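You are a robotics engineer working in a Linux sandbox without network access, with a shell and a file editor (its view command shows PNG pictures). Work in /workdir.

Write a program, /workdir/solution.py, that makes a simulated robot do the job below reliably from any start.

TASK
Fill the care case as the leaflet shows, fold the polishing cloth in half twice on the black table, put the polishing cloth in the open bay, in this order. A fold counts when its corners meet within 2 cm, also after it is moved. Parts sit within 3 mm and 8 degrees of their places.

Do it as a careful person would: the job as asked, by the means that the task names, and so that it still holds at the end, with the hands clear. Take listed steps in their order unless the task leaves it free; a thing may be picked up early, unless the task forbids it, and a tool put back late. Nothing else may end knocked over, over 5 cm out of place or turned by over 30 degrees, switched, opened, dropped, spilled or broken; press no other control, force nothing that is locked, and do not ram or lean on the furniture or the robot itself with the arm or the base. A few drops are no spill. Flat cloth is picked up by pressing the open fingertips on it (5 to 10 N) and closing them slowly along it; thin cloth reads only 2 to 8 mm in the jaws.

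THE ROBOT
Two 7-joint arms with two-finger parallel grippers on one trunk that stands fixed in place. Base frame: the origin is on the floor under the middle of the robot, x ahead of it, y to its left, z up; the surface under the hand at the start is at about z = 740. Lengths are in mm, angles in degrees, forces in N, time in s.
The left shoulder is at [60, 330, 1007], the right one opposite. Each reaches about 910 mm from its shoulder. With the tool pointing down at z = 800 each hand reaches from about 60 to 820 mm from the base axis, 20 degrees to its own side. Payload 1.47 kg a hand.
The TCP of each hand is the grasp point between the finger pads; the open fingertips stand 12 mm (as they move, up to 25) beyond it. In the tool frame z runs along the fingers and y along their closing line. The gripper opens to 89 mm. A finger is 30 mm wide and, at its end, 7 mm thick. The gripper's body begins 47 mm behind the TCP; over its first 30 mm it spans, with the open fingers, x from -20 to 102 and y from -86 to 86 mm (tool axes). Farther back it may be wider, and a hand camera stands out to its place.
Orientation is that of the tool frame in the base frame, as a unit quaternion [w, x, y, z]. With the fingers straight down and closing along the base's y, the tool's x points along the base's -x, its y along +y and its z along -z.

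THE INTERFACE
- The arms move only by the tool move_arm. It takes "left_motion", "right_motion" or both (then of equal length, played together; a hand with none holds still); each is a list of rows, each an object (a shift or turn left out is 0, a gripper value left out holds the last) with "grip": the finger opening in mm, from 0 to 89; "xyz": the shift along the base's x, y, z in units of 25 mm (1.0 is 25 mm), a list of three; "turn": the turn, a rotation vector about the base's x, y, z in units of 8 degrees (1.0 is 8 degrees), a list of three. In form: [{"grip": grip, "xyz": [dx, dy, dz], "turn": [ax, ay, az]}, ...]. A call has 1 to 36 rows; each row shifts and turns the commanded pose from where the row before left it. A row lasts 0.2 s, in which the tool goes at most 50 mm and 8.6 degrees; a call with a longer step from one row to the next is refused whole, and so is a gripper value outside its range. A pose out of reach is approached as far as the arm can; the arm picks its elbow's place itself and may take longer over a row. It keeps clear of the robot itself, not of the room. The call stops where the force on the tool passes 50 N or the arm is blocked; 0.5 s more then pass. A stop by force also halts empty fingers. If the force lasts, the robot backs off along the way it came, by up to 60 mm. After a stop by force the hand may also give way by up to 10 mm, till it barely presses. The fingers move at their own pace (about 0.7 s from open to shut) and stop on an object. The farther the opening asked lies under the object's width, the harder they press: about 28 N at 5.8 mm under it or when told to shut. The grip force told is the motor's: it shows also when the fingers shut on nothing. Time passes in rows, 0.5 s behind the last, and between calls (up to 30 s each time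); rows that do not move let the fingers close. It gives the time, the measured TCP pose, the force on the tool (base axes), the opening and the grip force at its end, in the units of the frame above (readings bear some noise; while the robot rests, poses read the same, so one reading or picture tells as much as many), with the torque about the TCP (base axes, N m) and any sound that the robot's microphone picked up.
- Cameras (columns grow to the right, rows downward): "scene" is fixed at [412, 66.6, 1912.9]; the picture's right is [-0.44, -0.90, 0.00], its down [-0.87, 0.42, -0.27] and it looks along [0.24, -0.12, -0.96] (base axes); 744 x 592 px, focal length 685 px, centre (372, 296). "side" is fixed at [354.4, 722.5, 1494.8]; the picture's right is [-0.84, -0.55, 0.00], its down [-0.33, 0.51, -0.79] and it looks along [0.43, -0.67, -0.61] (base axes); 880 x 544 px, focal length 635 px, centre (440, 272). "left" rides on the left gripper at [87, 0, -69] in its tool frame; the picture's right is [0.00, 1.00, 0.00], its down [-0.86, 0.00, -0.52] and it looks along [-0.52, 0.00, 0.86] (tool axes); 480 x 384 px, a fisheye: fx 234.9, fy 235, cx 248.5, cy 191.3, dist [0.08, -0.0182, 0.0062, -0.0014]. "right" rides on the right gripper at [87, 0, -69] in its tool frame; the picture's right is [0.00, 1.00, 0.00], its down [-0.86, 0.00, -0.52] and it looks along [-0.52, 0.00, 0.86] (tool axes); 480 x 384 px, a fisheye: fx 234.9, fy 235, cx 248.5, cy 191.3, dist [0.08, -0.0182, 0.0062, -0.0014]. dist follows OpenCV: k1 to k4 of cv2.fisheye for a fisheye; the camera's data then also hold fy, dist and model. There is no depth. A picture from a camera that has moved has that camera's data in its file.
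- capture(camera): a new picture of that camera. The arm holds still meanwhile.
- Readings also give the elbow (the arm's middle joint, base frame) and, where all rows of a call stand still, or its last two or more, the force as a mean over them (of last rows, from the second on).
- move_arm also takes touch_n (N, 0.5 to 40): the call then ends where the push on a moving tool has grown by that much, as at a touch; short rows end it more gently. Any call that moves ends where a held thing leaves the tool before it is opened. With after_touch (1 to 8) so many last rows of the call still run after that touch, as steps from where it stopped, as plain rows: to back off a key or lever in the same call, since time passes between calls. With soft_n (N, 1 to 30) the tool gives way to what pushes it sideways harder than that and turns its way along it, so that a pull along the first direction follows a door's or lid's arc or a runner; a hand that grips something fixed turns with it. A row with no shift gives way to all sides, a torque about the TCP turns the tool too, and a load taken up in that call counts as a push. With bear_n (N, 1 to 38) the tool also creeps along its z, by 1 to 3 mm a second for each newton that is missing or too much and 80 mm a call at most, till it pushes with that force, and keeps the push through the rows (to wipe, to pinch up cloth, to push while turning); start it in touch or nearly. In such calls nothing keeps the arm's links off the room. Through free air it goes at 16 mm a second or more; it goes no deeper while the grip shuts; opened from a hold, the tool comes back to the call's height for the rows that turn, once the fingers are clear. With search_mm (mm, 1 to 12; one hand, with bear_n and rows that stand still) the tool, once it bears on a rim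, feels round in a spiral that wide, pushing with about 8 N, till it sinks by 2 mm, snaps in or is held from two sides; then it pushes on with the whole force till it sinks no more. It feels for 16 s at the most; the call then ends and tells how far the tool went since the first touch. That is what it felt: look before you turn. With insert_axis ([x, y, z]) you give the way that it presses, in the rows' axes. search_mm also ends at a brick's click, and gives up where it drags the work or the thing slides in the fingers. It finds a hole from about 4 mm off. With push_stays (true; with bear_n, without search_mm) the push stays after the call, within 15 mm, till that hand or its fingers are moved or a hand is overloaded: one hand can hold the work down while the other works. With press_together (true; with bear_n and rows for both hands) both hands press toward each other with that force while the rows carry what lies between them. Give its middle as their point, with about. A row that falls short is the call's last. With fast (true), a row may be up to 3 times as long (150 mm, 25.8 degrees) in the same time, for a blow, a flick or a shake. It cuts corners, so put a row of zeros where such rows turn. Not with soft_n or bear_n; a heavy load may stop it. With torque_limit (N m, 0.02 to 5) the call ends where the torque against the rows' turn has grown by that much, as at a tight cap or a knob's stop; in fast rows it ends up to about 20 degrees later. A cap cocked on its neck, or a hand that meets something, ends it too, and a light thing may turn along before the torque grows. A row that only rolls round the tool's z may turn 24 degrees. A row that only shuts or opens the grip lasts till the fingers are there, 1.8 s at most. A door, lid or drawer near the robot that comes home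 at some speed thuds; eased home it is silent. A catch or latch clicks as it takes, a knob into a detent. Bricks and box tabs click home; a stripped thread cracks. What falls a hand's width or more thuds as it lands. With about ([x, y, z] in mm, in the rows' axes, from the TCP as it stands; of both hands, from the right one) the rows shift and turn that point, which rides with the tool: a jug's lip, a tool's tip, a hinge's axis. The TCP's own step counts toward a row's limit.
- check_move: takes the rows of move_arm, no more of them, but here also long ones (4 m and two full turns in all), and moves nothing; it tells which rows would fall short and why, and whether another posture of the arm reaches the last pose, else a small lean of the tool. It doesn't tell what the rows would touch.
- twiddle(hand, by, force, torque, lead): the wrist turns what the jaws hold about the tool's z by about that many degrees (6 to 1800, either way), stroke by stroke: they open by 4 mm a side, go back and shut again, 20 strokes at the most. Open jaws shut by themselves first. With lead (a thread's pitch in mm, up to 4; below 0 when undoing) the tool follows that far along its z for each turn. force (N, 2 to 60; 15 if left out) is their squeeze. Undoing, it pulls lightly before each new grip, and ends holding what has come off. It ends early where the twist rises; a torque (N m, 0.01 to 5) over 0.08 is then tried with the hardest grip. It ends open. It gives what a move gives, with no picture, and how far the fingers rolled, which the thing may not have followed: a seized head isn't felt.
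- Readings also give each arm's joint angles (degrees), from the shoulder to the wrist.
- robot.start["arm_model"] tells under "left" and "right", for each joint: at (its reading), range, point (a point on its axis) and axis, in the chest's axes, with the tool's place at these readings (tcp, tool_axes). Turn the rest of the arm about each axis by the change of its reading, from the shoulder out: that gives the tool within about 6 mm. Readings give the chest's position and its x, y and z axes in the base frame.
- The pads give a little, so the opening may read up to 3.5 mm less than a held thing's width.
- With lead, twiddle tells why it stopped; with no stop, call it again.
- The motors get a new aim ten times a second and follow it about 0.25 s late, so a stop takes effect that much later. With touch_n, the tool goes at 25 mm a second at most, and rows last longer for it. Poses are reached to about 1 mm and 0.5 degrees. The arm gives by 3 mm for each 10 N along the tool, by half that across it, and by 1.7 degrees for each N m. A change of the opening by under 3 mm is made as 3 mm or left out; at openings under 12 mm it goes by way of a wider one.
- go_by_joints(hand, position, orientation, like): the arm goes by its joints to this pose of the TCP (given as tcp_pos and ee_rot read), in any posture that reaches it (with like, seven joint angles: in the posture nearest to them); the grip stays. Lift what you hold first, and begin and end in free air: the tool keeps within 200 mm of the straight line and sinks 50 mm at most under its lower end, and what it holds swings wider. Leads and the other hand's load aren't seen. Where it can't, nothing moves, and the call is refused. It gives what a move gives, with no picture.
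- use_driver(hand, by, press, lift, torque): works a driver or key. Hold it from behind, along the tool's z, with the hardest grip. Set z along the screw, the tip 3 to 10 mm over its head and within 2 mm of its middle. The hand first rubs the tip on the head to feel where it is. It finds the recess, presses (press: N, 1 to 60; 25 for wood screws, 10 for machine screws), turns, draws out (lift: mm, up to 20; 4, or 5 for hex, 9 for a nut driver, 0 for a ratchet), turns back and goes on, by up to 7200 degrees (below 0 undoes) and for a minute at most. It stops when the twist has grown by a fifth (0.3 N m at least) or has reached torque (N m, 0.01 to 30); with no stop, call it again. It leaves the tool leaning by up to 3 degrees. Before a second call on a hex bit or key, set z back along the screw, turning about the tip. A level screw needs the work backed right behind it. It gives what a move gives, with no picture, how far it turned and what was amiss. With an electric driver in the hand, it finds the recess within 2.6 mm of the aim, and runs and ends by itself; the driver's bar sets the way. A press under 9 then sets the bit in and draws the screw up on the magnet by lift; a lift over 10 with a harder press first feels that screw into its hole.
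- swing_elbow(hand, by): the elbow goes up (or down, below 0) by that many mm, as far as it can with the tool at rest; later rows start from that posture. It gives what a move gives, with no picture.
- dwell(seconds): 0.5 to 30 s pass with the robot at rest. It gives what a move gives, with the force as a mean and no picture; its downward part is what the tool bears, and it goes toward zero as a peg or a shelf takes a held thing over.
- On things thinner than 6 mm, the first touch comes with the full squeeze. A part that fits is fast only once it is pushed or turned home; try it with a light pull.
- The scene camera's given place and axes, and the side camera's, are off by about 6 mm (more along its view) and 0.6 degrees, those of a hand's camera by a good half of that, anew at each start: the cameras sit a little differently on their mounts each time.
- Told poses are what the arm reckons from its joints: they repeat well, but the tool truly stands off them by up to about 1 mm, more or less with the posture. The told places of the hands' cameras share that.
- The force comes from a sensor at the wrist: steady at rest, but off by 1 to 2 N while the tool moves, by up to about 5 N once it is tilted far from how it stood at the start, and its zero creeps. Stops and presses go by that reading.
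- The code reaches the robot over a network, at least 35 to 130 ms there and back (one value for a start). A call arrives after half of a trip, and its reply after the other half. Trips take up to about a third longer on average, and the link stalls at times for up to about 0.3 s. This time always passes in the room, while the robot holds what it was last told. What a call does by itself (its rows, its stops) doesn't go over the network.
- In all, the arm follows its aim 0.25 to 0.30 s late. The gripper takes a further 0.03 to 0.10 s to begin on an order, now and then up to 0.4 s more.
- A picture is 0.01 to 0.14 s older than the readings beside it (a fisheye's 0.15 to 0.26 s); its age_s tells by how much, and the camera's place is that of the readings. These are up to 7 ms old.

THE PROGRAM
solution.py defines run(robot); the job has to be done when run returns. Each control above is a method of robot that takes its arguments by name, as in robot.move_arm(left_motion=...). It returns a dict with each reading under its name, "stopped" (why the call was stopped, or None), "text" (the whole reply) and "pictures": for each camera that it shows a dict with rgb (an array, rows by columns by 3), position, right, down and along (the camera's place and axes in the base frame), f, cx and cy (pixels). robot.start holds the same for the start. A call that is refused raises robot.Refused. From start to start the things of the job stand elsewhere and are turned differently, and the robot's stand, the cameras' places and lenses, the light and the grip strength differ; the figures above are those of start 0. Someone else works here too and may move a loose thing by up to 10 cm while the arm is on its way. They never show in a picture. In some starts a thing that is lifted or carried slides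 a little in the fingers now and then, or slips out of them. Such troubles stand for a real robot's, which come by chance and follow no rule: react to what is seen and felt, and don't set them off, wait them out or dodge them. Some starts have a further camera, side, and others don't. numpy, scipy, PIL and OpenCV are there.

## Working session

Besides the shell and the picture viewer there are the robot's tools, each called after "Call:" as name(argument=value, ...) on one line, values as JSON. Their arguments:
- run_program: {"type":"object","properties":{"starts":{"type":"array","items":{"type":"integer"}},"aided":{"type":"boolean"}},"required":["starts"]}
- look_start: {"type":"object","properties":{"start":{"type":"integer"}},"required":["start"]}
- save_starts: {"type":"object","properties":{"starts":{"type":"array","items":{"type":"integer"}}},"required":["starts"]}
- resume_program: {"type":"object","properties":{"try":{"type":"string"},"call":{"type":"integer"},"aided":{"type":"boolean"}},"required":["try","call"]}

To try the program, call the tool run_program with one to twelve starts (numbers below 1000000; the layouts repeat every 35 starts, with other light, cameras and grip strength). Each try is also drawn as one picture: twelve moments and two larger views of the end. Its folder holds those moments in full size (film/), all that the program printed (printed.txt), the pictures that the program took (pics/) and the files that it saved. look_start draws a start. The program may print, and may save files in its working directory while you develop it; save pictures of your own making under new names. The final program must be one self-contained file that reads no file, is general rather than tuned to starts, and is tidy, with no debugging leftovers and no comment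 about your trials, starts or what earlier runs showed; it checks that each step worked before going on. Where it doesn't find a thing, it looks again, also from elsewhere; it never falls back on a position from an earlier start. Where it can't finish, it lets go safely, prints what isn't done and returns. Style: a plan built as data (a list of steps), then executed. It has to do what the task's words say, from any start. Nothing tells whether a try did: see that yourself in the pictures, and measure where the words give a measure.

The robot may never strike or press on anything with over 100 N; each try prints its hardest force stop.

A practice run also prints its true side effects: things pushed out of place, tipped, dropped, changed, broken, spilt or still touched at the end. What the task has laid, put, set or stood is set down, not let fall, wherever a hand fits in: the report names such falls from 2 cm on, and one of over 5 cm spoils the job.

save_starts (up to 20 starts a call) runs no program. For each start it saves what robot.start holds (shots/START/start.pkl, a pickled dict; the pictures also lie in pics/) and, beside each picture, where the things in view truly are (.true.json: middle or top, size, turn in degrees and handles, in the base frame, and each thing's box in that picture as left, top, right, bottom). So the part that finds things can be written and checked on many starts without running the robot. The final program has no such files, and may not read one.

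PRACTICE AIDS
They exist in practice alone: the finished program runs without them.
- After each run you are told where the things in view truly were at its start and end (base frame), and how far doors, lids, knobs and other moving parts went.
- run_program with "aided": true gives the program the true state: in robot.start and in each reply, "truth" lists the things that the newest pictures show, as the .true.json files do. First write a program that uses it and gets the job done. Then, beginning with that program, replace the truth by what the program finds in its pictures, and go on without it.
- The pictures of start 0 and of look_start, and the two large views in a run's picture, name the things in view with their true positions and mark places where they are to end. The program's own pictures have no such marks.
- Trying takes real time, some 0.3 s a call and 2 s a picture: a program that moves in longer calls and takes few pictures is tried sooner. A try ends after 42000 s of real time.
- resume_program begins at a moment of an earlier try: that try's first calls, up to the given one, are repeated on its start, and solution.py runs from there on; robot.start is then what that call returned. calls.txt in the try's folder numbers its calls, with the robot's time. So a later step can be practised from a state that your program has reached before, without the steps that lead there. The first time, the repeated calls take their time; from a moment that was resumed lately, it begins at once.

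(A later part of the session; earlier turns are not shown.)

```bash
cd /workdir && ls && wc -l src/* && cat b.sh && cat src/f_cloth*
```

```text
__pycache__
b.sh
build.sh
exp
pics
runs
shots
solution.py
src
start0
tools
view
   194 src/a_base.py
   254 src/b_body.py
   358 src/c_sight.py
   331 src/c_sight2.py
   135 src/d_bench.py
   442 src/e_parts.py
   526 src/f_cloth.py
    66 src/g_plan.py
  2306 total
#!/bin/bash
cd /workdir; ./build.sh src/a_base.py src/b_body.py src/c_sight.py src/c_sight2.py src/d_bench.py src/e_parts.py src/f_cloth.py src/g_plan.py "$@"


# ---------------------------------------------------------------- the cloth

CLOTH_Z = TABLE_Z + 1.0
CORNER_GAP, CORNER_FORCE, CORNER_DEPTH, CORNER_MARGIN = 44.0, 7.0, 38.0, 17.0
RIDGE_GAP, RIDGE_FORCE, RIDGE_LEAN = 44.0, 10.0, 22.0
HANG_Z = 1050.0
FINGER_END = 7.0
OVERHANG, CLAMP_LEAN, CLAMP_SPACING = 22.0, 32.0, 120.0
FLAP_FALL, LAY_HEIGHT, ARC_POWER, LAY_LEAN = 6.0, 14.0, 1.35, 20
STOW_TURN, STOW_AT, STOW_DROP = 90.0, 45.0, False


@dataclass(frozen=True)
class Hold:
    """A way to pinch a corner, the hand's bearing once the cloth hangs, and the way (along x) in which it is laid."""
    pose: Pose
    yaw: float
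    way: float
    cost: float


@dataclass(frozen=True)
class Grasp:
    """Holds for both hands. Where they are in each other's way, one pinches first and then leans aside."""
    holds: dict
    spacing: float
    aside: dict


def jaw_pose(lower_tip, yaw, lean, gap):
    """The pose of a hand that leans away from the robot and has its lower fingertip at a place."""
    closing = np.array([np.cos(np.radians(lean)), 0.0, np.sin(np.radians(lean))])
    return Pose.by_tip(lower_tip + closing * gap / 2, yaw, [lean, 0.0], gap).raised(FINGER_END * closing[2])


class Cloth:
    """Spreads, folds and stows the cloth."""

    def __init__(self, bench):
        self.bench, self.body = bench, bench.body
        self.sheet = None
        self.expected = None
        self.doubtful = []
        self.smoothings = []
        self.owed_turn = 0.0

    @cached_property
    def middle(self):
        """The middle of a free patch of table, left of the case, on which both hands can work the cloth."""
        room = self.bench.room
        first = np.array([room.near + 180.0, max(self.bench.things["case"][:, 1].max() + 235.0, 20.0)])
        places = first + np.array(list(itertools.product(range(0, 80, 10), range(0, 320, 10))))
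        patch = Grid([10.0, 0.0], np.array([190.0, 215.0]), 10.0).xy.reshape(-1, 2)
        intrusion = np.maximum(-room.off_leaflet(at(places[:, None] + patch, TABLE_Z)).min(1), 0.0)
        return places[np.argmin(6.0 * intrusion + 0.3 * np.abs(places - [440.0, 0.0]).sum(1))]

    @cached_property
    def lane(self):
        """The y of the strip of table on which the halved cloth is worked: as nearly between the arms as the case allows."""
        near = self.bench.room.near
        first = max(self.bench.things["case"][:, 1].max() + 92.0, 0.0)
        for y in np.arange(first, first + 120.0, 5.0):
            poses = [Pose.by_tip([x, y - CLAMP_SPACING / 2, TABLE_Z + 10.0], -90.0, [np.interp(x - near, [0.0, 140.0], [30.0, -20.0]), 0.0])
                     for x in np.arange(near, max(near + 200.0, 625.0), 15.0)]
            if min(self.bench.clearance(pose, 30.0) for pose in poses) > 8.0:
                break
        return y

    @property
    def bay(self):
        case = self.bench.room.case
        return Frame(case.to_room([0.0, BAY_Y]), case.yaw)

    # -- looking

    def survey(self, distance=470.0, level=TABLE_Z + 3.0):
        """Look at the whole cloth with the right hand's camera."""
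        body, room = self.body, self.bench.room
        for attempt in range(4):
            if self.expected is None:
                outline, _ = find_cloth(self.bench.overlook(), room, cell=2.0)
                self.expected = self.middle if outline is None else box_around(outline)[0].xy
            body.park(["left"])
            view = body.look_from("right", body.viewpoint("right", at(self.expected, level), distance + 40.0 * attempt))
            outline, whole = find_cloth(view, room, level)
            self.expected = None if outline is None else box_around(outline)[0].xy
            if whole:
                self.sheet = Sheet(view, outline)
                return self.sheet
        raise Trouble("the cloth is not wholly in view")

    def lies_flat(self):
        return self.survey().misfit([CLOTH, CLOTH[::-1]]) < (5.0 if self.smoothings else 11.0)

    def lies_halved(self):
        return self.survey(420.0, TABLE_Z + 4.0).misfit([CLOTH / [2, 1] - 3.0, CLOTH[::-1] / [2, 1] - 3.0]) < 12.0

    def lies_quartered(self):
        return self.survey(300.0, TABLE_Z + 7.0).misfit([CLOTH / 2 - 3.0, CLOTH[::-1] / 2 - 3.0]) < 15.0

    def overhangs(self, layers):
        """Whether the cloth lies in the lane, with its near end standing evenly over the table's edge."""
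        room, sheet = self.bench.room, self.survey(540.0 - 60.0 * layers, TABLE_Z + 1.5 * layers)
        room.near = find_near_edge(sheet.view, room, self.lane)
        ends = sheet.vertices[[0, 3]]
        return (not self.owed_turn and np.abs(room.near - ends[:, 0] - OVERHANG).max() < 4.5
                and abs(ends[:, 1].mean() - self.lane) < 12.0)

    def lies_in_bay(self):
        return self.bay.outside(self.survey(300.0, FLOOR_Z + 8.0).outline, CASE_HALF[0] - CASE_WALL).max() < 4.0

    # -- handling

    def rub(self, gap, stages, force):
        """Bear on the cloth while the hands go through stages, each an opening and the poses at its end."""
        poses, grips = {h: [self.body.aim[h]] for h in stages[0][1]}, [gap]
        for end_gap, ends in stages:
            begins, begin_gap = {h: p[-1] for h, p in poses.items()}, grips[-1]
            count = max(abs(end_gap - begin_gap) / 7.7, *(max(norm(p.pos[:2] - begins[h].pos[:2]) / 10.0,
                                                              abs(p.yaw - begins[h].yaw) / 5.0) for h, p in ends.items()))
            for share in np.linspace(0.0, 1.0, int(np.clip(np.ceil(count), 2, 28 // len(stages))) + 1)[1:]:
                grips.append(begin_gap + share * (end_gap - begin_gap))
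                for hand, end in ends.items():
                    poses[hand].append(begins[hand].toward(end.at_height(begins[hand].pos[2]), share))
        self.body.press({h: [p.raised(tip_length(g)) for p, g in zip(way + way[-1:] * 2, grips + grips[-1:] * 2)]
                         for h, way in poses.items()}, grips + grips[-1:] * 2, force)

    def pinch(self, poses, gap, force):
        """Press the open fingertips on the cloth, close them along it and lift a little."""
        body = self.body
        self.bench.approach(poses, gap, self.travel_height(poses))
        self.rub(gap, [(0.0, poses)], force)
        body.move({h: Pose.by_tip(p.tip(gap), p.yaw, p.lean).raised(20.0) for h, p in poses.items()}, speed=60.0, rest=2)
        if not all(self.holds(h) for h in poses):
            raise Trouble("the fingers closed without the cloth")

    def travel_height(self, poses):
        from_afar = any(norm(self.body.aim[h].pos[:2] - p.pos[:2]) > 100.0 for h, p in poses.items())
        return CLEAR_Z if from_afar else TABLE_Z + 60.0

    def holds(self, hand):
        return 0.7 < self.body.gap(hand) < 22.0

    def carry(self, ways, speed, **options):
        """Take the fingertips along ways, each a list of places with the hand's bearing there."""
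        return self.body.move({h: [self.body.reaching(h, tip, yaw) for tip, yaw in way] for h, way in ways.items()},
                              speed=speed, **options)

    def carry_both(self, stations, y, yaws, speed, leans=None, **options):
        """Take both hands side by side through stations, each an x, a height and a spacing."""
        stations = stations[:1] + [station for a, b in itertools.pairwise(stations) for station in np.linspace(a, b, 4)[1:]]
        return self.body.move({h: [self.body.reaching(h, [x, y + SIDE[h] * spacing / 2, z], yaws[h],
                                                      lean=leans[h] if leans else np.zeros(2))
                                   for x, z, spacing in stations] for h in HANDS}, speed=speed, **options)

    def let_go(self):
        """Lay down what is held of the cloth on the free patch, and lift the hands off it."""
        body = self.body
        self.expected, self.smoothings = None, []
        tips = {h: body.aim[h].tip() for h in HANDS if self.holds(h)}
        try:
            if any(tip[2] > TABLE_Z + 45.0 for tip in tips.values()):
                here, there = np.mean(list(tips.values()), 0)[:2], self.middle + [60.0, 0.0]
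                way = [(here, 950.0), (there - [130.0, 0.0], 950.0), (there, TABLE_Z + 20.0)]
                self.carry({h: [(at(tip[:2] + xy - here, z), body.aim[h].yaw) for xy, z in way] for h, tip in tips.items()}, 160.0)
        finally:
            if tips:
                body.set_grip(list(tips), [45.0])
        body.rise(HANDS, CLEAR_Z)

    # -- spreading it

    def open_out(self):
        """One round toward a flat cloth: smooth it if little is amiss, else hang it by two places and lay it anew."""
        if self.smoothings and self.sheet.cover > 0.86:
            self.smooth(self.smoothings.pop(0))
            return
        self.smoothings = []
        grasp = None if self.bench.room.case.outside(self.sheet.centre, CASE_HALF) < 0.0 else self.choose_grasp()
        if grasp is None:
            self.fetch()
            return
        poses = {h: hold.pose for h, hold in grasp.holds.items()}
        self.doubtful += [pose.tip()[:2] for pose in poses.values()]
        for hand, aside in grasp.aside.items():
            self.body.park([OTHER[hand]])
            self.pinch({hand: poses.pop(hand)}, CORNER_GAP, CORNER_FORCE)
            self.body.move({hand: aside})
        self.pinch(poses, CORNER_GAP, CORNER_FORCE)
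        self.lay(grasp.holds, self.hang(grasp))

    def fetch(self):
        """Pinch the cloth with one hand, wherever it lies, and lay it on the free patch."""
        room, sheet = self.bench.room, self.sheet
        in_case = room.case.outside(sheet.centre, CASE_HALF) < 0.0
        spots = at(np.linspace(sheet.centre, self.bay.xy, 4), FLOOR_Z + 1.0) if in_case else at(
            sheet.ring[::40] + [45.0 * unit(sheet.centre - xy) for xy in sheet.ring[::40]], CLOTH_Z)
        hand = "right" if in_case or sheet.centre[1] < 150.0 else "left"
        yaws = [(0, self.bay.yaw + turn) for turn in range(0, 360, 90)]
        pose = next((p for spot in spots if room.inside(spot) > 35.0
                     for p in self.bench.stances(hand, spot, yaws, CORNER_GAP)), None)
        if pose is None:
            raise Trouble("the cloth is out of reach")
        self.body.park([OTHER[hand]])
        self.pinch({hand: pose}, CORNER_GAP, CORNER_FORCE)
        way = heading(-SIDE[hand] * 90.0)
        stations = [(pose.tip(), 1080.0), (self.middle - 110.0 * way - [30.0, 0.0], 1080.0),
                    (self.middle + 70.0 * way - [30.0, 0.0], TABLE_Z + 25.0)]
        self.carry({hand: [(at(xy, z), pose.yaw) for xy, z in stations]}, 200.0)
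        self.set_down([hand], way)

    def corner_holds(self, hand, corner, way):
        """The ways to pinch a corner of a cloth that is to be laid this way, the best first.

        A ridge along the hem between the hands lets the cloth hang widest and is easily spread again.
        """
        hem, side = (heading(bearing(-corner.out) + SIDE[hand] * way * turn) for turn in (45.0, -45.0))
        turn = wrap(-SIDE[hand] * 90.0 - bearing(hem))
        out = self.body.outward(hand, self.middle + [0.0, SIDE[hand] * 130.0])
        for cost, closing, inset in ((0.0, side, CORNER_DEPTH * side + CORNER_MARGIN * hem),
                                     (0.5, hem, CORNER_DEPTH * hem + CORNER_MARGIN * side), (0.6, corner.out, -46.0 * corner.out)):
            yaws = sorted((wrap(bearing(closing) + turn + quarter) for quarter in (90.0, -90.0)), key=lambda yaw: -SIDE[hand] * yaw)
            for yaw in yaws:
                pose = next(self.bench.stances(hand, at(corner.xy + inset, CLOTH_Z), [(0, yaw - turn)], CORNER_GAP, 21), None)
                if pose and abs(pose.yaw + turn - out) < ROLL_RANGE:
                    yield Hold(pose, pose.yaw + turn, way, cost)

    def worth(self, corner):
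        """A corner that was just held is often bunched, and one on a fold is none of the cloth's own."""
        return (corner.score + 0.1) * (0.35 if any(norm(corner.xy - xy) < 65.0 for xy in self.doubtful) else 1.0)

    def kinship(self, first, second, way):
        """How likely two corners share a hem that runs clockwise (way 1) or counterclockwise from the first."""
        distance, girth = norm(first.xy - second.xy), len(self.sheet.ring)
        around = way * (first.along - second.along) % girth
        if distance < 100.0 or around > 0.55 * girth:
            return 0.0
        if distance > CLOTH.max() + 12.0 or around > CLOTH.max() + 30.0:
            return 0.15
        if np.take(self.sheet.bends, first.along - way * np.arange(around), mode="wrap").min() < -28.0:
            return 0.35
        return 1.5 if CLOTH.min() - 25.0 < distance and around < distance + 15.0 else 1.0

    def pairs(self):
        """Places for the left and the right hand, each pair with the way to lay the cloth and with its promise."""
        corners = sorted(self.sheet.corners(), key=self.worth, reverse=True)[:6]
        for (first, second), way in itertools.product(itertools.permutations(corners, 2), (1, -1)):
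            yield self.worth(first) * self.worth(second) * self.kinship(first, second, way), first, second, way
        for corner, way in itertools.product(corners, (1, -1)):
            for point in self.sheet.hem_points(corner, way) if corner.score > 0.3 else ():
                value = 0.8 * self.worth(corner) * self.worth(point)
                yield value, point, corner, way
                yield value, corner, point, -way

    def hanging_poses(self, holds, spacing):
        x, y = self.middle
        return {h: self.body.reaching(h, [x - 90.0 * hold.way, y + SIDE[h] * spacing / 2, HANG_Z + 10.0], hold.yaw)
                for h, hold in holds.items()}

    def arranged(self, holds, slack):
        """The least awkward grasp with these holds in which the hands keep clear of each other, and its cost."""
        body = self.body
        poses = {h: hold.pose for h, hold in holds.items()}
        spacing = float(np.clip(norm(poses["left"].tip() - poses["right"].tip()) + 0.4 * slack, 125.0, 240.0))
        ends = self.hanging_poses(holds, spacing)
        asides = [(0.0, {})] + sorted(
            ((0.1 + shift / 250.0, {h: Pose.by_tip(poses[h].tip() + [0.0, SIDE[h] * shift, 35.0], poses[h].yaw, [0.0, -SIDE[h] * 34.0])})
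             for h in HANDS for shift in (0.0, 30.0, 60.0)), key=lambda aside: aside[0])
        for cost, aside in asides:
            starts = {**poses, **aside}
            if (all(body.spans(h, pose) and self.bench.clearance(pose, 5.0) > 5.0 for h, pose in aside.items())
< truncated lines 299-301 >
...          return cost, Grasp(holds, spacing, aside)
        return 1.0, None

    def choose_grasp(self):
        best, chosen = 0.0, None
        for value, first, second, way in sorted(self.pairs(), key=lambda pair: -pair[0]):
            if value <= best or unit(second.xy - first.xy)[1] > 0.6:
                continue
            slack = way * (first.along - second.along) % len(self.sheet.ring) - norm(first.xy - second.xy)
            for pair in itertools.product(self.corner_holds("left", first, way), self.corner_holds("right", second, way)):
                promise = value * np.prod([0.95 - 0.5 * hold.cost + 0.05 * way for hold in pair])
                cost, grasp = self.arranged(dict(zip(HANDS, pair)), slack) if promise > best else (1.0, None)
                if promise * (1.0 - cost) > best:
                    best, chosen = promise * (1.0 - cost), grasp
        return chosen

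    def hang(self, grasp):
        """Hang the cloth taut between the hands and return their spacing."""
        body = self.body
        poses = self.hanging_poses(grasp.holds, grasp.spacing)
        body.move({h: [body.lifted(h, body.aim[h], 70.0), poses[h]] for h in HANDS})
        body.move(self.hanging_poses(grasp.holds, CLOTH.max()), speed=25.0, touch_n=2.0)
        if not all(self.holds(h) for h in HANDS):
            raise Trouble("a corner left the fingers")
        return norm(body.aim["left"].tip() - body.aim["right"].tip()) - 4.0

    def lay(self, holds, spacing):
        """Lay the hanging cloth by drawing it along the table, its face still up."""
        x, y = self.middle
        way = holds["left"].way
        start, end = (x - 225.0, x + 85.0) if way > 0 else (x + 185.0, self.bench.room.near + 90.0)
        slope = [(start, HANG_Z), (start + way * 25.0, 995.0), (end - way * 75.0, 805.0), (end, TABLE_Z + 26.0),
                 (end - way * 28.0, TABLE_Z + 9.0)]
        self.carry_both([(s, z, spacing) for s, z in slope], y, {h: holds[h].yaw for h in HANDS}, 200.0)
        self.set_down(HANDS, np.array([way, 0.0]))
        self.smoothings = [way, -way, way]

    def set_down(self, hands, way):
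        """Spread the pinched ridges under light pressure, then draw the cloth on a little, which takes the slack out."""
        body = self.body
        self.doubtful = [body.aim[h].tip()[:2] + 30.0 * way for h in hands]
        body.move({h: body.lifted(h, body.aim[h], TABLE_Z + 6.0 - body.aim[h].tip()[2]) for h in hands}, speed=80.0)
        closings = {h: heading(body.aim[h].yaw + 90.0) for h in hands}
        spread = {h: body.aim[h].shifted(at(c * (c @ way) * CORNER_GAP / 2, 0.0)) for h, c in closings.items()}
        drawn = {h: p.shifted(at(28.0 * way + [0.0, SIDE[h] * 5.0], 0.0)) for h, p in spread.items()}
        stages = [poses for poses in (spread, drawn) if all(body.spans(h, p, -4.0) for h, p in poses.items())]
        self.rub(0.0, [(CORNER_GAP, poses) for poses in stages or [{h: body.aim[h] for h in hands}]], 4.0)
        body.rise(hands, TABLE_Z + 80.0)
        self.expected = self.middle

    def smooth(self, way):
        """Press on the two far or the two near corners and draw them outward, which takes the slack out."""
        tips = self.sheet.tips
        ends, backs = (tips[[1, 2]], tips[[0, 3]]) if way > 0 else (tips[[0, 3]], tips[[1, 2]])
        length = min(28.0, ends[:, 0].min() - self.bench.room.near - 8.0)
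        poses, pulled = {}, {}
        for hand, tip, other, back in zip(HANDS, ends, ends[::-1], backs):
            spot = at(tip + 20.0 * unit(self.sheet.centre - tip), CLOTH_Z)
            pull = at(length * unit(unit(tip - back) + 0.35 * unit(tip - other)), 0.0)
            pulled[hand] = self.body.reaching(hand, spot + pull + [0.0, 0.0, 25.0], SIDE[hand] * 60.0).raised(-25.0)
            poses[hand] = pulled[hand].shifted(-pull)
        if length > 8.0 and min(self.bench.clearance(p, 0.0) for p in pulled.values()) > 3.0:
            self.bench.approach(poses, 0.0)
            self.rub(0.0, [(0.0, pulled)], 3.0)
            self.body.rise(HANDS, TABLE_Z + 60.0)

    # -- folding it

    def halve(self):
        """Pinch the cloth's cross line at both ends, lift it so that the halves hang together, and lay it down."""
        body = self.body
        tips, depth = self.sheet.tips, self.sheet.sides[[0, 2]].mean()
        depth = CLOTH[np.argmin(np.abs(CLOTH - depth - 2.0))]
        line = tips[:2].mean(0) - tips[2:].mean(0)
        spacing = norm(line) - 32.0
        options = [self.bench.stances(h, at(tips.mean(0) + SIDE[h] * unit(line) * spacing / 2, CLOTH_Z),
                                      [(0, bearing(line)), (0, bearing(-line))], RIDGE_GAP) for h in HANDS]
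        pairs = sorted(itertools.product(*(itertools.islice(o, 20) for o in options)),
                       key=lambda pair: sum(norm(p.lean) ** 2 for p in pair))
        poses = next((dict(zip(HANDS, p)) for p in pairs if body.apart(dict(zip(HANDS, p)), RIDGE_GAP)), None)
        if poses is None:
            raise Trouble("the hands do not fit at the cloth's cross line")
        self.smoothings = []
        self.pinch(poses, RIDGE_GAP, RIDGE_FORCE)
        x, y = self.middle
        leg, end = depth / 2 - 15.0, x - 70.0
        yaws = {h: poses[h].yaw + 90.0 - bearing(line) for h in HANDS}
        leans = {h: poses[h].lean + [RIDGE_LEAN, 0.0] for h in HANDS}

        def follow(stations, **options):
            self.carry_both([(end + s, TABLE_Z + z, spacing) for s, z in stations], y, yaws, 120.0, leans, **options)

        body.move({h: body.lifted(h, body.aim[h], leg + 5.0) for h in HANDS}, speed=120.0)
        follow([(215.0, leg + 25.0)], rest=2)
        follow([(200.0, leg + 2.0), (155.0, leg - 12.0), (110.0, leg - 42.0), (60.0, leg - 85.0), (15.0, 14.0), (0.0, 12.0)])
        body.set_grip(HANDS, [26.0])
        follow([(-18.0, 20.0), (-48.0, 22.0), (-55.0, 80.0)])
        self.expected, self.owed_turn = np.array([end + 45.0, y]), 90.0
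        self.doubtful = [[end - 20.0, y + side * spacing / 2] for side in (1.0, -1.0)]

    def slide_to_edge(self):
        """Slide the folded cloth under the open fingertips: first turn it, wholly on the table, then push its end out."""
        near, corners = self.bench.room.near, self.sheet.vertices
        here = Frame(corners.mean(0), bearing(corners[0] - corners[3]) - 90.0)
        if self.owed_turn:
            reach = norm(corners[0] - corners[2]) / 2
            y = max(self.lane, self.bench.things["case"][:, 1].max() + reach + 8.0)
            there = Frame(np.array([near + reach + 5.0, y]), min(self.owed_turn, 90.0) + 5.0)
        else:
            there = Frame(np.array([near - OVERHANG + norm(corners[[0, 3]].mean(0) - here.xy), self.lane]), 0.0)
        across_ = (STOW_TURN == 180.0 and self.sheet.cover < 0.35 and self.owed_turn < 100.0)
        start, end = (next(self.bench.stances("right", at(frame.xy, CLOTH_Z), [(0, frame.yaw + (-90.0 * across_ if self.owed_turn else 90.0 * (not across_)))], OPEN), None)
                      for frame in (here, there))
        if start is None or end is None:
            raise Trouble("the folded cloth is out of reach")
        self.bench.approach({"right": start}, OPEN)
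        self.rub(OPEN, [(OPEN, {"right": end})], 4.0)
        self.body.rise(["right"], TABLE_Z + 60.0)
        self.expected, self.doubtful = there.xy, []
        self.owed_turn = max(self.owed_turn - 90.0, 0.0)

    def clamp(self, places, yaws):
        """Bring one finger of each hand up under the overhanging end and close the other one down on it.

        The hands lean as far as the arms allow so close to the trunk. Returns that lean.
        """
        body, near = self.body, self.bench.room.near

        def poses(lean, stages):
            return {h: [jaw_pose(np.array([near + x, y, TABLE_Z + z]), yaws[h], lean, gap) for x, z, gap in stages]
                    for h, y in places.items()}

        def lifting(lean):
            depth = min(32.0, OPEN * np.sin(np.radians(lean)) - 7.0)
            back = max(OVERHANG - depth * np.tan(np.radians(lean)), 5.0)
            return ([(-OVERHANG - 9.0, 6.0, OPEN), (-OVERHANG - 9.0, -depth / 2, OPEN), (-OVERHANG - 9.0, -depth, OPEN), (-back - 8.0, -depth, OPEN)]
                    + list(np.linspace([-back, -depth, OPEN], [-5.0, 0.0, 57.0], 5)))

        body.rise(places, CLEAR_Z)
        body.move({h: Pose.by_tip([near + 30.0, y, CLEAR_Z], yaws[h], [12.0, 0.0]) for h, y in places.items()}, grip=OPEN)
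        closing = [(-2.0, 0.0, gap) for gap in np.linspace(50.0, 15.0, 6)] + [(-3.0, 2.0, 7.0), (-4.0, 4.0, 0.0), (-4.0, 4.0, 0.0)]
        lean = next((lean for lean in np.arange(CLAMP_LEAN, 15.0, -3.0)
                     if body.could(poses(lean, lifting(lean)[:3:2] + [(-12.0, 4.0, 0.0)]))), None)
        if lean is None:
            raise Trouble("the table's edge is too close to the trunk")
        body.move({h: [way[0].raised(40.0), way[0]] for h, way in poses(lean, lifting(lean)).items()}, speed=160.0)
        for stages in (lifting(lean), closing):
            body.work(poses(lean, stages), [gap for _, _, gap in stages])
            self.watch()
        return lean

    def unclamp(self, hands, way):
        """Open a little and draw the fingers out from under the cloth's end, which falls flat that way."""
        body = self.body
        body.set_grip(hands, [26.0])
        body.move({h: [body.aim[h].shifted(at(along * way, up)) for along, up in ((20.0, 10.0), (24.0, 48.0))] for h in hands}, speed=80.0)
        body.rise(hands, CLEAR_Z)

    def quarter(self):
        """Clamp the halved cloth's near end with both hands and carry it over onto the far end."""
        body, room = self.body, self.bench.room
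        corners = self.sheet.vertices
        ends, lengths = corners[[0, 3]], corners[[1, 2], 0] - corners[[0, 3], 0]
        spacing = max(ends[0, 1] - ends[1, 1] - 34.0, CLAMP_SPACING)
        ys = ends[:, 1].mean() + np.array([0.5, -0.5]) * spacing
        yaws = {h: SIDE[h] * 90.0 for h in HANDS}

        def poses(stations):
            return {h: [Pose.by_tip([np.broadcast_to(x, 2)[k], y[k], TABLE_Z + z], yaws[h], [lean, 0.0]) for x, y, z, lean in stations]
                    for k, h in enumerate(HANDS)}

        lean = self.clamp(dict(zip(HANDS, ys)), yaws)
        start = room.near - 4.0 - np.clip(corners[1:3, 0].mean() - 600.0, 6.0, lengths.mean() / 2 - OVERHANG - 36.0)
        body.move(poses([(start, ys, 8.0, min(lean, 20.0))]), speed=60.0, rest=2)
        self.watch()
        if not all(self.holds(h) for h in HANDS):
            raise Trouble("the fingers closed without the cloth")
        height = lengths.mean() / 2 - OVERHANG + 8.0
        top = start + height - 10.0
        body.move(poses([(start + 22.0, ys, 32.0, 14.0), (top, ys, height, 3.0)]), speed=100.0, rest=2)
        far = self.far_end(top + 40.0)
        self.watch()
        goal = 2.0 * far[:, 0] - start - lengths - FLAP_FALL
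        aside = ys + far[:, 1].mean() - ends[:, 1].mean()
        lean = next((-lean for lean in range(LAY_LEAN, 0, -2)
                     if all(body.spans(h, way[0]) for h, way in poses([(goal + 24.0, aside, 62.0, -lean)]).items())), 0.0)
        stations = []
        for angle in np.linspace(0.0, np.pi / 2, 9)[1:]:
            on, up = np.abs([np.sin(angle), np.cos(angle)]) ** (2.0 / ARC_POWER)
            share = min(3.0 * on, 1.0)
            stations.append((top + on * (goal - top), ys + share * (aside - ys), LAY_HEIGHT + up * (height - LAY_HEIGHT), 3.0 + on * (lean - 3.0)))
        body.move(poses(stations), speed=80.0)
        self.watch()
        self.unclamp(HANDS, heading(0.0))
        self.expected, self.owed_turn = far.mean(0) - [75.0, 0.0], STOW_TURN

    def far_end(self, beyond):
        """The left and right corner of the end that lies on the table, as seen by the right hand that holds the other end."""
        view = self.body.look("right")
        outline, _ = find_cloth(view, self.bench.room, TABLE_Z + 3.0)
        if outline is None or (outline[:, 0] > beyond).sum() < 200:
            raise Trouble("the cloth's far end is not in view")
        return Sheet(view, outline[outline[:, 0] > beyond]).vertices[1:3]

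    def watch(self):
        pass

    # -- stowing it

    def bay_landing(self, aside):
        """The hand's bearing at the table's edge, the way in which it draws the cloth into the bay, and its pose there."""
        body, options = self.body, []
        for turn, side, lean in itertools.product((0.0, 90.0, 180.0), (90.0, -90.0), range(-15, 26, 5)):
            way = heading(self.bay.yaw + turn)
            tip = at(self.bay.xy + 44.0 * way + aside * across(-way), FLOOR_Z + 13.0)
            out = body.outward("right", tip)
            yaw = out + wrap(bearing(-way) + side - out)
            pose = body.reaching("right", tip + [0.0, 0.0, 30.0], yaw, lean=-lean * way).raised(-30.0)
            if (abs(yaw - out) < ROLL_RANGE and pose.lean @ heading(out) < 26.0 and body.spans("right", pose)
                    and min(self.bench.clearance(pose.shifted(at(s * way, z)), 26.0) for s, z in ((0.0, 0.0), (20.0, 10.0), (-110.0, 10.0))) > 3.0):
                options.append((abs(pose.lean @ way + 22.0) + abs(pose.lean @ across(way)) + abs(yaw - side) / 40.0, side, way, pose))
        if not options:
            raise Trouble("the hand does not fit into the bay")
        return min(options, key=lambda option: option[0])[1:]

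    def stow(self):
        """Clamp the folded cloth by its loose corners, draw it over the case's wall into the bay and leave it there."""
        body, corners = self.body, self.sheet.vertices
        loose = SIDE["left" if STOW_TURN == 90.0 else "right"]
        y = corners[0 if loose > 0 else 3, 1] - loose * STOW_AT
        side, way, leave = self.bay_landing(y - corners[[0, 3], 1].mean())
        self.clamp({"right": y}, {"right": side})

        def pose(along, z):
            return body.lifted("right", leave.shifted(at(along * way, 0.0)), z - leave.tip()[2])

        high = RIM_Z + 160.0
        body.move({"right": Pose.by_tip(body.aim["right"].tip() + [90.0, 0.0, 135.0], side, [12.0, 0.0])}, speed=120.0, rest=2)
        self.watch()
        if not self.holds("right"):
            raise Trouble("the fingers closed without the cloth")
        if STOW_DROP:
            over = [(-105.0, high), (-105.0, FLOOR_Z + 135.0), (-70.0, FLOOR_Z + 105.0), (-30.0, FLOOR_Z + 62.0), (-8.0, FLOOR_Z + 28.0)]
        else:
            over = [(-200.0, high), (-190.0, RIM_Z + 100.0), (-150.0, RIM_Z + 35.0), (-105.0, RIM_Z - 5.0), (-60.0, FLOOR_Z + 14.0)]
        body.move({"right": [body.lifted("right", body.aim["right"], high - body.aim["right"].tip()[2]), pose(*over[0])]}, speed=160.0)
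        body.move({"right": [pose(*station) for station in over[1:]] + [leave]}, speed=80.0)
        if not self.holds("right"):
            raise Trouble("the cloth left the fingers")
        self.unclamp(["right"], way)
        self.expected = self.bay.xy
```

```bash
cd /workdir && cat exp/e12.py exp/v22.py exp/lib.py
```

```text
def spread_(B):
    c=B.corners(); return r0([norm(c[i]-c[j]) for i,j in ((0,1),(1,2),(2,3),(3,0),(0,2),(1,3))])
def which(B,xy):
    d=np.linalg.norm(B.corners()[:,:2]-xy[:2],axis=1); return f"c{d.argmin()}/{d.min():.0f}"
def hs(B,g): return g and [f"{h[0]}:{which(B,x.pose.tip())} c{x.cost}{'+' if x.way>0 else '-'} l{norm(x.pose.lean):.0f}" for h,x in g.holds.items()]+list(g.aside)
def state(B):
    t=B.T('polishing cloth'); return f"true {spread_(B)} open {t['lies_open']} top {t['top_z']} t{B.now['time']:.0f} r{time.time()-T0:.0f}"
wrapm(Cloth,'choose_grasp',lambda s,r:log('CHOSE',hs(s.body,r)))
wrapm(Cloth,'pinch',lambda s,r,p,*a:log('  PINCH',r0(a,1),[s.body.gap(h) for h in p]))
wrapm(Cloth,'hang',lambda s,r,t:log('HANG',round(r),[s.body.gap(h) for h in HANDS]))
wrapm(Cloth,'smooth',lambda s,r,t:log('SMOOTH',t))
wrapm(Cloth,'fetch',lambda s,r:log('FETCH'))
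wrapm(Cloth,'clamp',lambda s,r,p,y:log('CLAMP lean',r,[s.body.gap(h) for h in p],r0(list(y.values())),r0(s.body.corners()-[s.bench.room.near,s.lane,740])))
wrapm(Cloth,'far_end',lambda s,r,*a:log('FAR',r0(r,1),r0(s.body.corners(),1),r0(s.body.aim['left'].tip())))
wrapm(Cloth,'overhangs',lambda s,r,*a:log('OVER',r,'near',round(s.bench.room.near,1),r0(s.sheet.vertices-[s.bench.room.near,s.lane]),r0(s.body.corners()[:,:2]-[s.bench.room.near,s.lane])))
wrapm(Cloth,'survey',lambda s,r,*a:log('SEEN',r0(r.sides),round(r.cover,2),state(s.body)))
wrapm(Sheet,'corners',lambda s,r:log('  CORNERS',[f"{which(BB,c.xy)}/s{c.score:.2f}" for c in sorted(r,key=lambda c:-c.score)[:5]]))
def attempt(C,f,*a):
    if time.time()-T0>LIMIT*(1 if f.__name__=='g' and 0 or f.__name__=='open_out' else 1.25): raise TimeoutError
    try: f(*a); return True
    except Trouble as e:
        log('TROUBLE',f.__name__,e)
        try: C.let_go()
        except Trouble as e: log('TROUBLE2',e)
        return False
def profile(C,tag):
    B=C.body; c=np.array(B.T('polishing cloth')['centre'])
    pose=Pose(np.array([max(c[0]-20,400),c[1]+210,806.]),90.,np.array([0.,-42.]))
    try:
        B.move({'left':[pose.at_height(900),pose]},grip=OPEN,rest=2); B.look('left',tag)
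    except Trouble as e: log('PROFILE',e)
def away(C):
    B=C.body
    if abs(B.aim['left'].lean[1])>30: B.move({'left':B.aim['left'].shifted([0,60,110])})
def rel(B,tag):
    c=B.corners(); log(tag,'rel',r0(c-c.mean(0)),'max',max(spread_(B)))
def pairs(B):
    c=B.corners(); k=np.argsort([norm(c[0]-c[j]) for j in range(4)]); o=[]
    for a,b in (k[:2],k[2:]):
        a,b=(a,b) if c[a][2]>c[b][2] else (b,a); o.append((int(c[a][1]),r0(c[a]-c[b])))
    log('PAIRS top-bottom',sorted(o))
def to_edge(C,layers):
    for i in range(6):
        try:
            if C.overhangs(layers): return True
        except Trouble as e: log('TROUBLE over',e); return False
        attempt(C,C.slide_to_edge)
    return False
def experiment(B):
    global BB
    BB=B
    W=Bench(B.robot); W.body=B; W.find_case()
    B.park(); B.look('scene'); B.verbose=False; clear_parts(B,Cloth(W).middle[1]+300); B.verbose=True
    C=Cloth(W); log('  MIDDLE',r0(C.middle),r0(W.room.near,1),B.T('black table')['top'][0]-355,r0(C.lane),r0(C.bay.xy),r0(C.bay.yaw))
    def watch():
        if abs(B.aim['left'].lean[1])>30 or B.aim['left'].pos[1]<300: B.look('left','watch')
        if B.aim['left'].pos[1]<300 and abs(B.aim['left'].lean[1])<10 and B.aim['left'].pos[2]<830: B.look('right','watch')
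    C.watch=watch
    try:
        for cycle in range(4):
            V=VARS[(ORDER.index(START)+5*cycle)%len(VARS)]; globals().update(V); log('VAR',list(V.values()))
            for i in range(14):
                try:
                    if C.lies_flat(): break
                except Trouble as e: log('TROUBLE survey',e); C.let_go(); continue
                attempt(C,C.open_out)
            else: log('NOT FLAT'); return
            log('FLAT after',i,state(B))
            if not attempt(C,C.halve): continue
            log('HALVED',C.lies_halved(),state(B)); pairs(B)
            if sorted(spread_(B))[1]>45: continue
            if not to_edge(C,2): continue
            pairs(B); before=B.corners()
            if not attempt(C,C.quarter): continue
            log('QUARTERED',C.lies_quartered(),state(B)); rel(B,'Q'); log('  WAS',r0(before-[W.room.near,C.lane,740]))
            profile(C,'quartered'); away(C)
            if max(spread_(B))>70 or not to_edge(C,4): continue
            rel(B,'SLID'); profile(C,'slid')
            attempt(C,C.stow); away(C)
            log('INBAY',C.lies_in_bay(),state(B)); rel(B,'B')
    except TimeoutError: log('TIME')
LIMIT=3000
ORDER=[3,4,20,6,13,14,12,8,26,17,9,0]
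_V=[(22,1.35,90,45,0),(22,1.35,180,45,0),(18,1.15,90,75,1),(22,1.6,180,75,1),(18,1.35,90,35,1),(26,1.35,180,35,1),
    (22,1.15,90,75,0),(18,1.6,180,75,0),(22,1.6,90,45,1),(22,1.15,180,45,1),(18,1.35,90,35,0),(22,1.35,180,35,0)]
VARS=[dict(zip(('OVERHANG','ARC_POWER','STOW_TURN','STOW_AT','STOW_DROP'),map(float,v))) for v in _V]

import time, sys, os, pickle, traceback, json
LOG=open('log.txt','w'); T0=time.time()
START=int(os.getcwd().split('start')[-1].split('_')[0]) if 'start' in os.getcwd() else 0
def log(*a): print(*a,file=LOG,flush=True)
def r0(a,n=0): return np.round(np.asarray(a,float),n).astype(int if n==0 else float).tolist()
_Body=Body
class Body(_Body):
    k=0
    def T(s,name): return [t for t in s.truth if t['name']==name][0]
    def __init__(s,robot):
        if 'arm_model' not in robot.start:
            robot.start['arm_model']={h:{'point':[np.array([60.,SIDE[h]*330,0])]} for h in HANDS}
        super().__init__(robot); s.truth=robot.start.get('truth',[]); s.verbose=True
    def note(s,r):
        if 'truth' in r: s.truth=list({t['name']:t for t in s.truth+r['truth']}.values())
    def corners(s): return np.array(s.T('polishing cloth')['own_corners'])
    def cl(s):
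        try: t=s.T('polishing cloth'); return f"{r0(t['own_corners'])} {t['lies_open']}"
        except Exception: return ''
    def send(s,rows,**kw):
        st=super().send(rows,**kw); n=s.now; s.note(n)
        extra=[l for l in n['text'].split('\n') if not l.startswith(('left_','right_','time','chest')) and 'allow a turn' not in l]
        who=[f.name for f in traceback.extract_stack()[:-1] if f.name not in('move','set_grip','_play','<genexpr>','g','press','rub','carry_both')][-1]
        log(f"  [{n['time']:.1f} r{time.time()-T0:.0f}] {who}",*[f"{h[0]} {r0(n[h+'_tcp_pos'],1)} y{s.measured(h).yaw:.0f} l{norm(s.measured(h).lean):.0f} F{n[h+'_force']} g{n[h+'_finger_gap']} J{r0(n[h+'_joint angles'])}".replace(', ',',') for h in rows],' '.join(extra)[:170],s.cl() if s.verbose else '')
        return st
    def look(s,camera,tag=''):
        r=s.robot.capture(camera=camera); s.note(r); s.k+=1
        p=r['pictures'][camera]
        tag=tag or [f.name for f in traceback.extract_stack()[:-1] if f.name not in('look_from','g')][-1]
        os.makedirs('obs',exist_ok=True)
        pickle.dump(dict(pic={k:v for k,v in p.items() if k!='rgb'},file=sorted(f for f in os.listdir('pics') if f.endswith(camera+'.png'))[-1],cam=camera,tag=tag,truth=s.truth,now={k:v for k,v in s.now.items() if k not in('pictures','truth','text','arm_model')},mount=s.mount.get(camera)),open(f'obs/{s.k:03d}.pkl','wb'))
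        log(f'  pic {s.k} {camera} {tag}')
        v=View(p)
        return v.remounted(s.mount[camera]) if camera in HANDS else v
def yaw_for(B,h,xy,close_dir,prefer=None):
    if prefer is None: prefer=B.outward(h,xy)
    return prefer+wrap(bearing(close_dir)+90-prefer,180)
def home(h): return Pose(np.array([400.,SIDE[h]*450,960.]),SIDE[h]*20)
SIZES={'groove wash bottle':(34,98),'stylus drops vial':(22,60),'bubble level':(42,32),'singles adapter':(38,38),'tip putty pot':(28,40),'groove brush':(26,38)}
def clear_parts(B,ylim=400):
    tb=B.T('black table')['top']; h='left'; lim=ylim
    spots=[np.array([tb[0]-325+k*70,tb[1]+y]) for y in (600,530) for k in range(6)]
    for n,(d,ht) in list(SIZES.items())*2:
        try: t=B.T(n)
        except IndexError: continue
        if t['centre'][1]>lim or t['centre'][2]<740: continue
        if t.get('tilt',0)>20: ht=30
        if not [p for p in spots if p[0]<720 and all(norm(p-u['centre'][:2])>62 for u in B.truth if u['name'] in SIZES)] or t['centre'][1]>tb[1]+500: continue
        yaw=yaw_for(B,h,t['centre'],across(heading(t['yaw']))) if 'brush' in n else B.outward(h,t['centre'])
        g=B.reaching(h,at(t['centre'],740+max(ht-45,8)),yaw,d)
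        try:
            B.move({h:[B.reaching(h,g.tip()+[0,0,110],yaw),g]},speed=240,grip=d+25); B.set_grip(h,[d-6])
            free=[p for p in spots if p[0]<720 and all(norm(p-u['centre'][:2])>62 for u in B.truth if u['name'] in SIZES)]
            q=replace(g,pos=at(free[0],g.pos[2]+2))
            B.move({h:[B.reaching(h,g.tip()+[0,0,110],yaw),q.at_height(880),q]},speed=240)
        except Trouble as e: log('clear',n,e)
        B.set_grip(h,[d+20]); B.move({h:B.reaching(h,at(B.aim[h].pos,880),B.aim[h].yaw)},speed=240); B.look('scene','cleared')
TN=['groove wash bottle','stylus drops vial','bubble level','singles adapter','tip putty pot','groove brush']
def wrapm(cls,name,after):
    f=getattr(cls,name)
    def g(s,*a,**k):
        r=f(s,*a,**k); after(s,r,*a); return r
    g.__name__=name; setattr(cls,name,g)
_print=print
def log(*a): _print(*a,file=LOG,flush=True)
def print(*a): log('SAYS',*a)
_run=globals().get('run')
def run(robot):
    try: experiment(Body(robot)) if 'experiment' in globals() else _run(robot)
    except Exception: log('ERROR',traceback.format_exc()); _print('ERROR')
```

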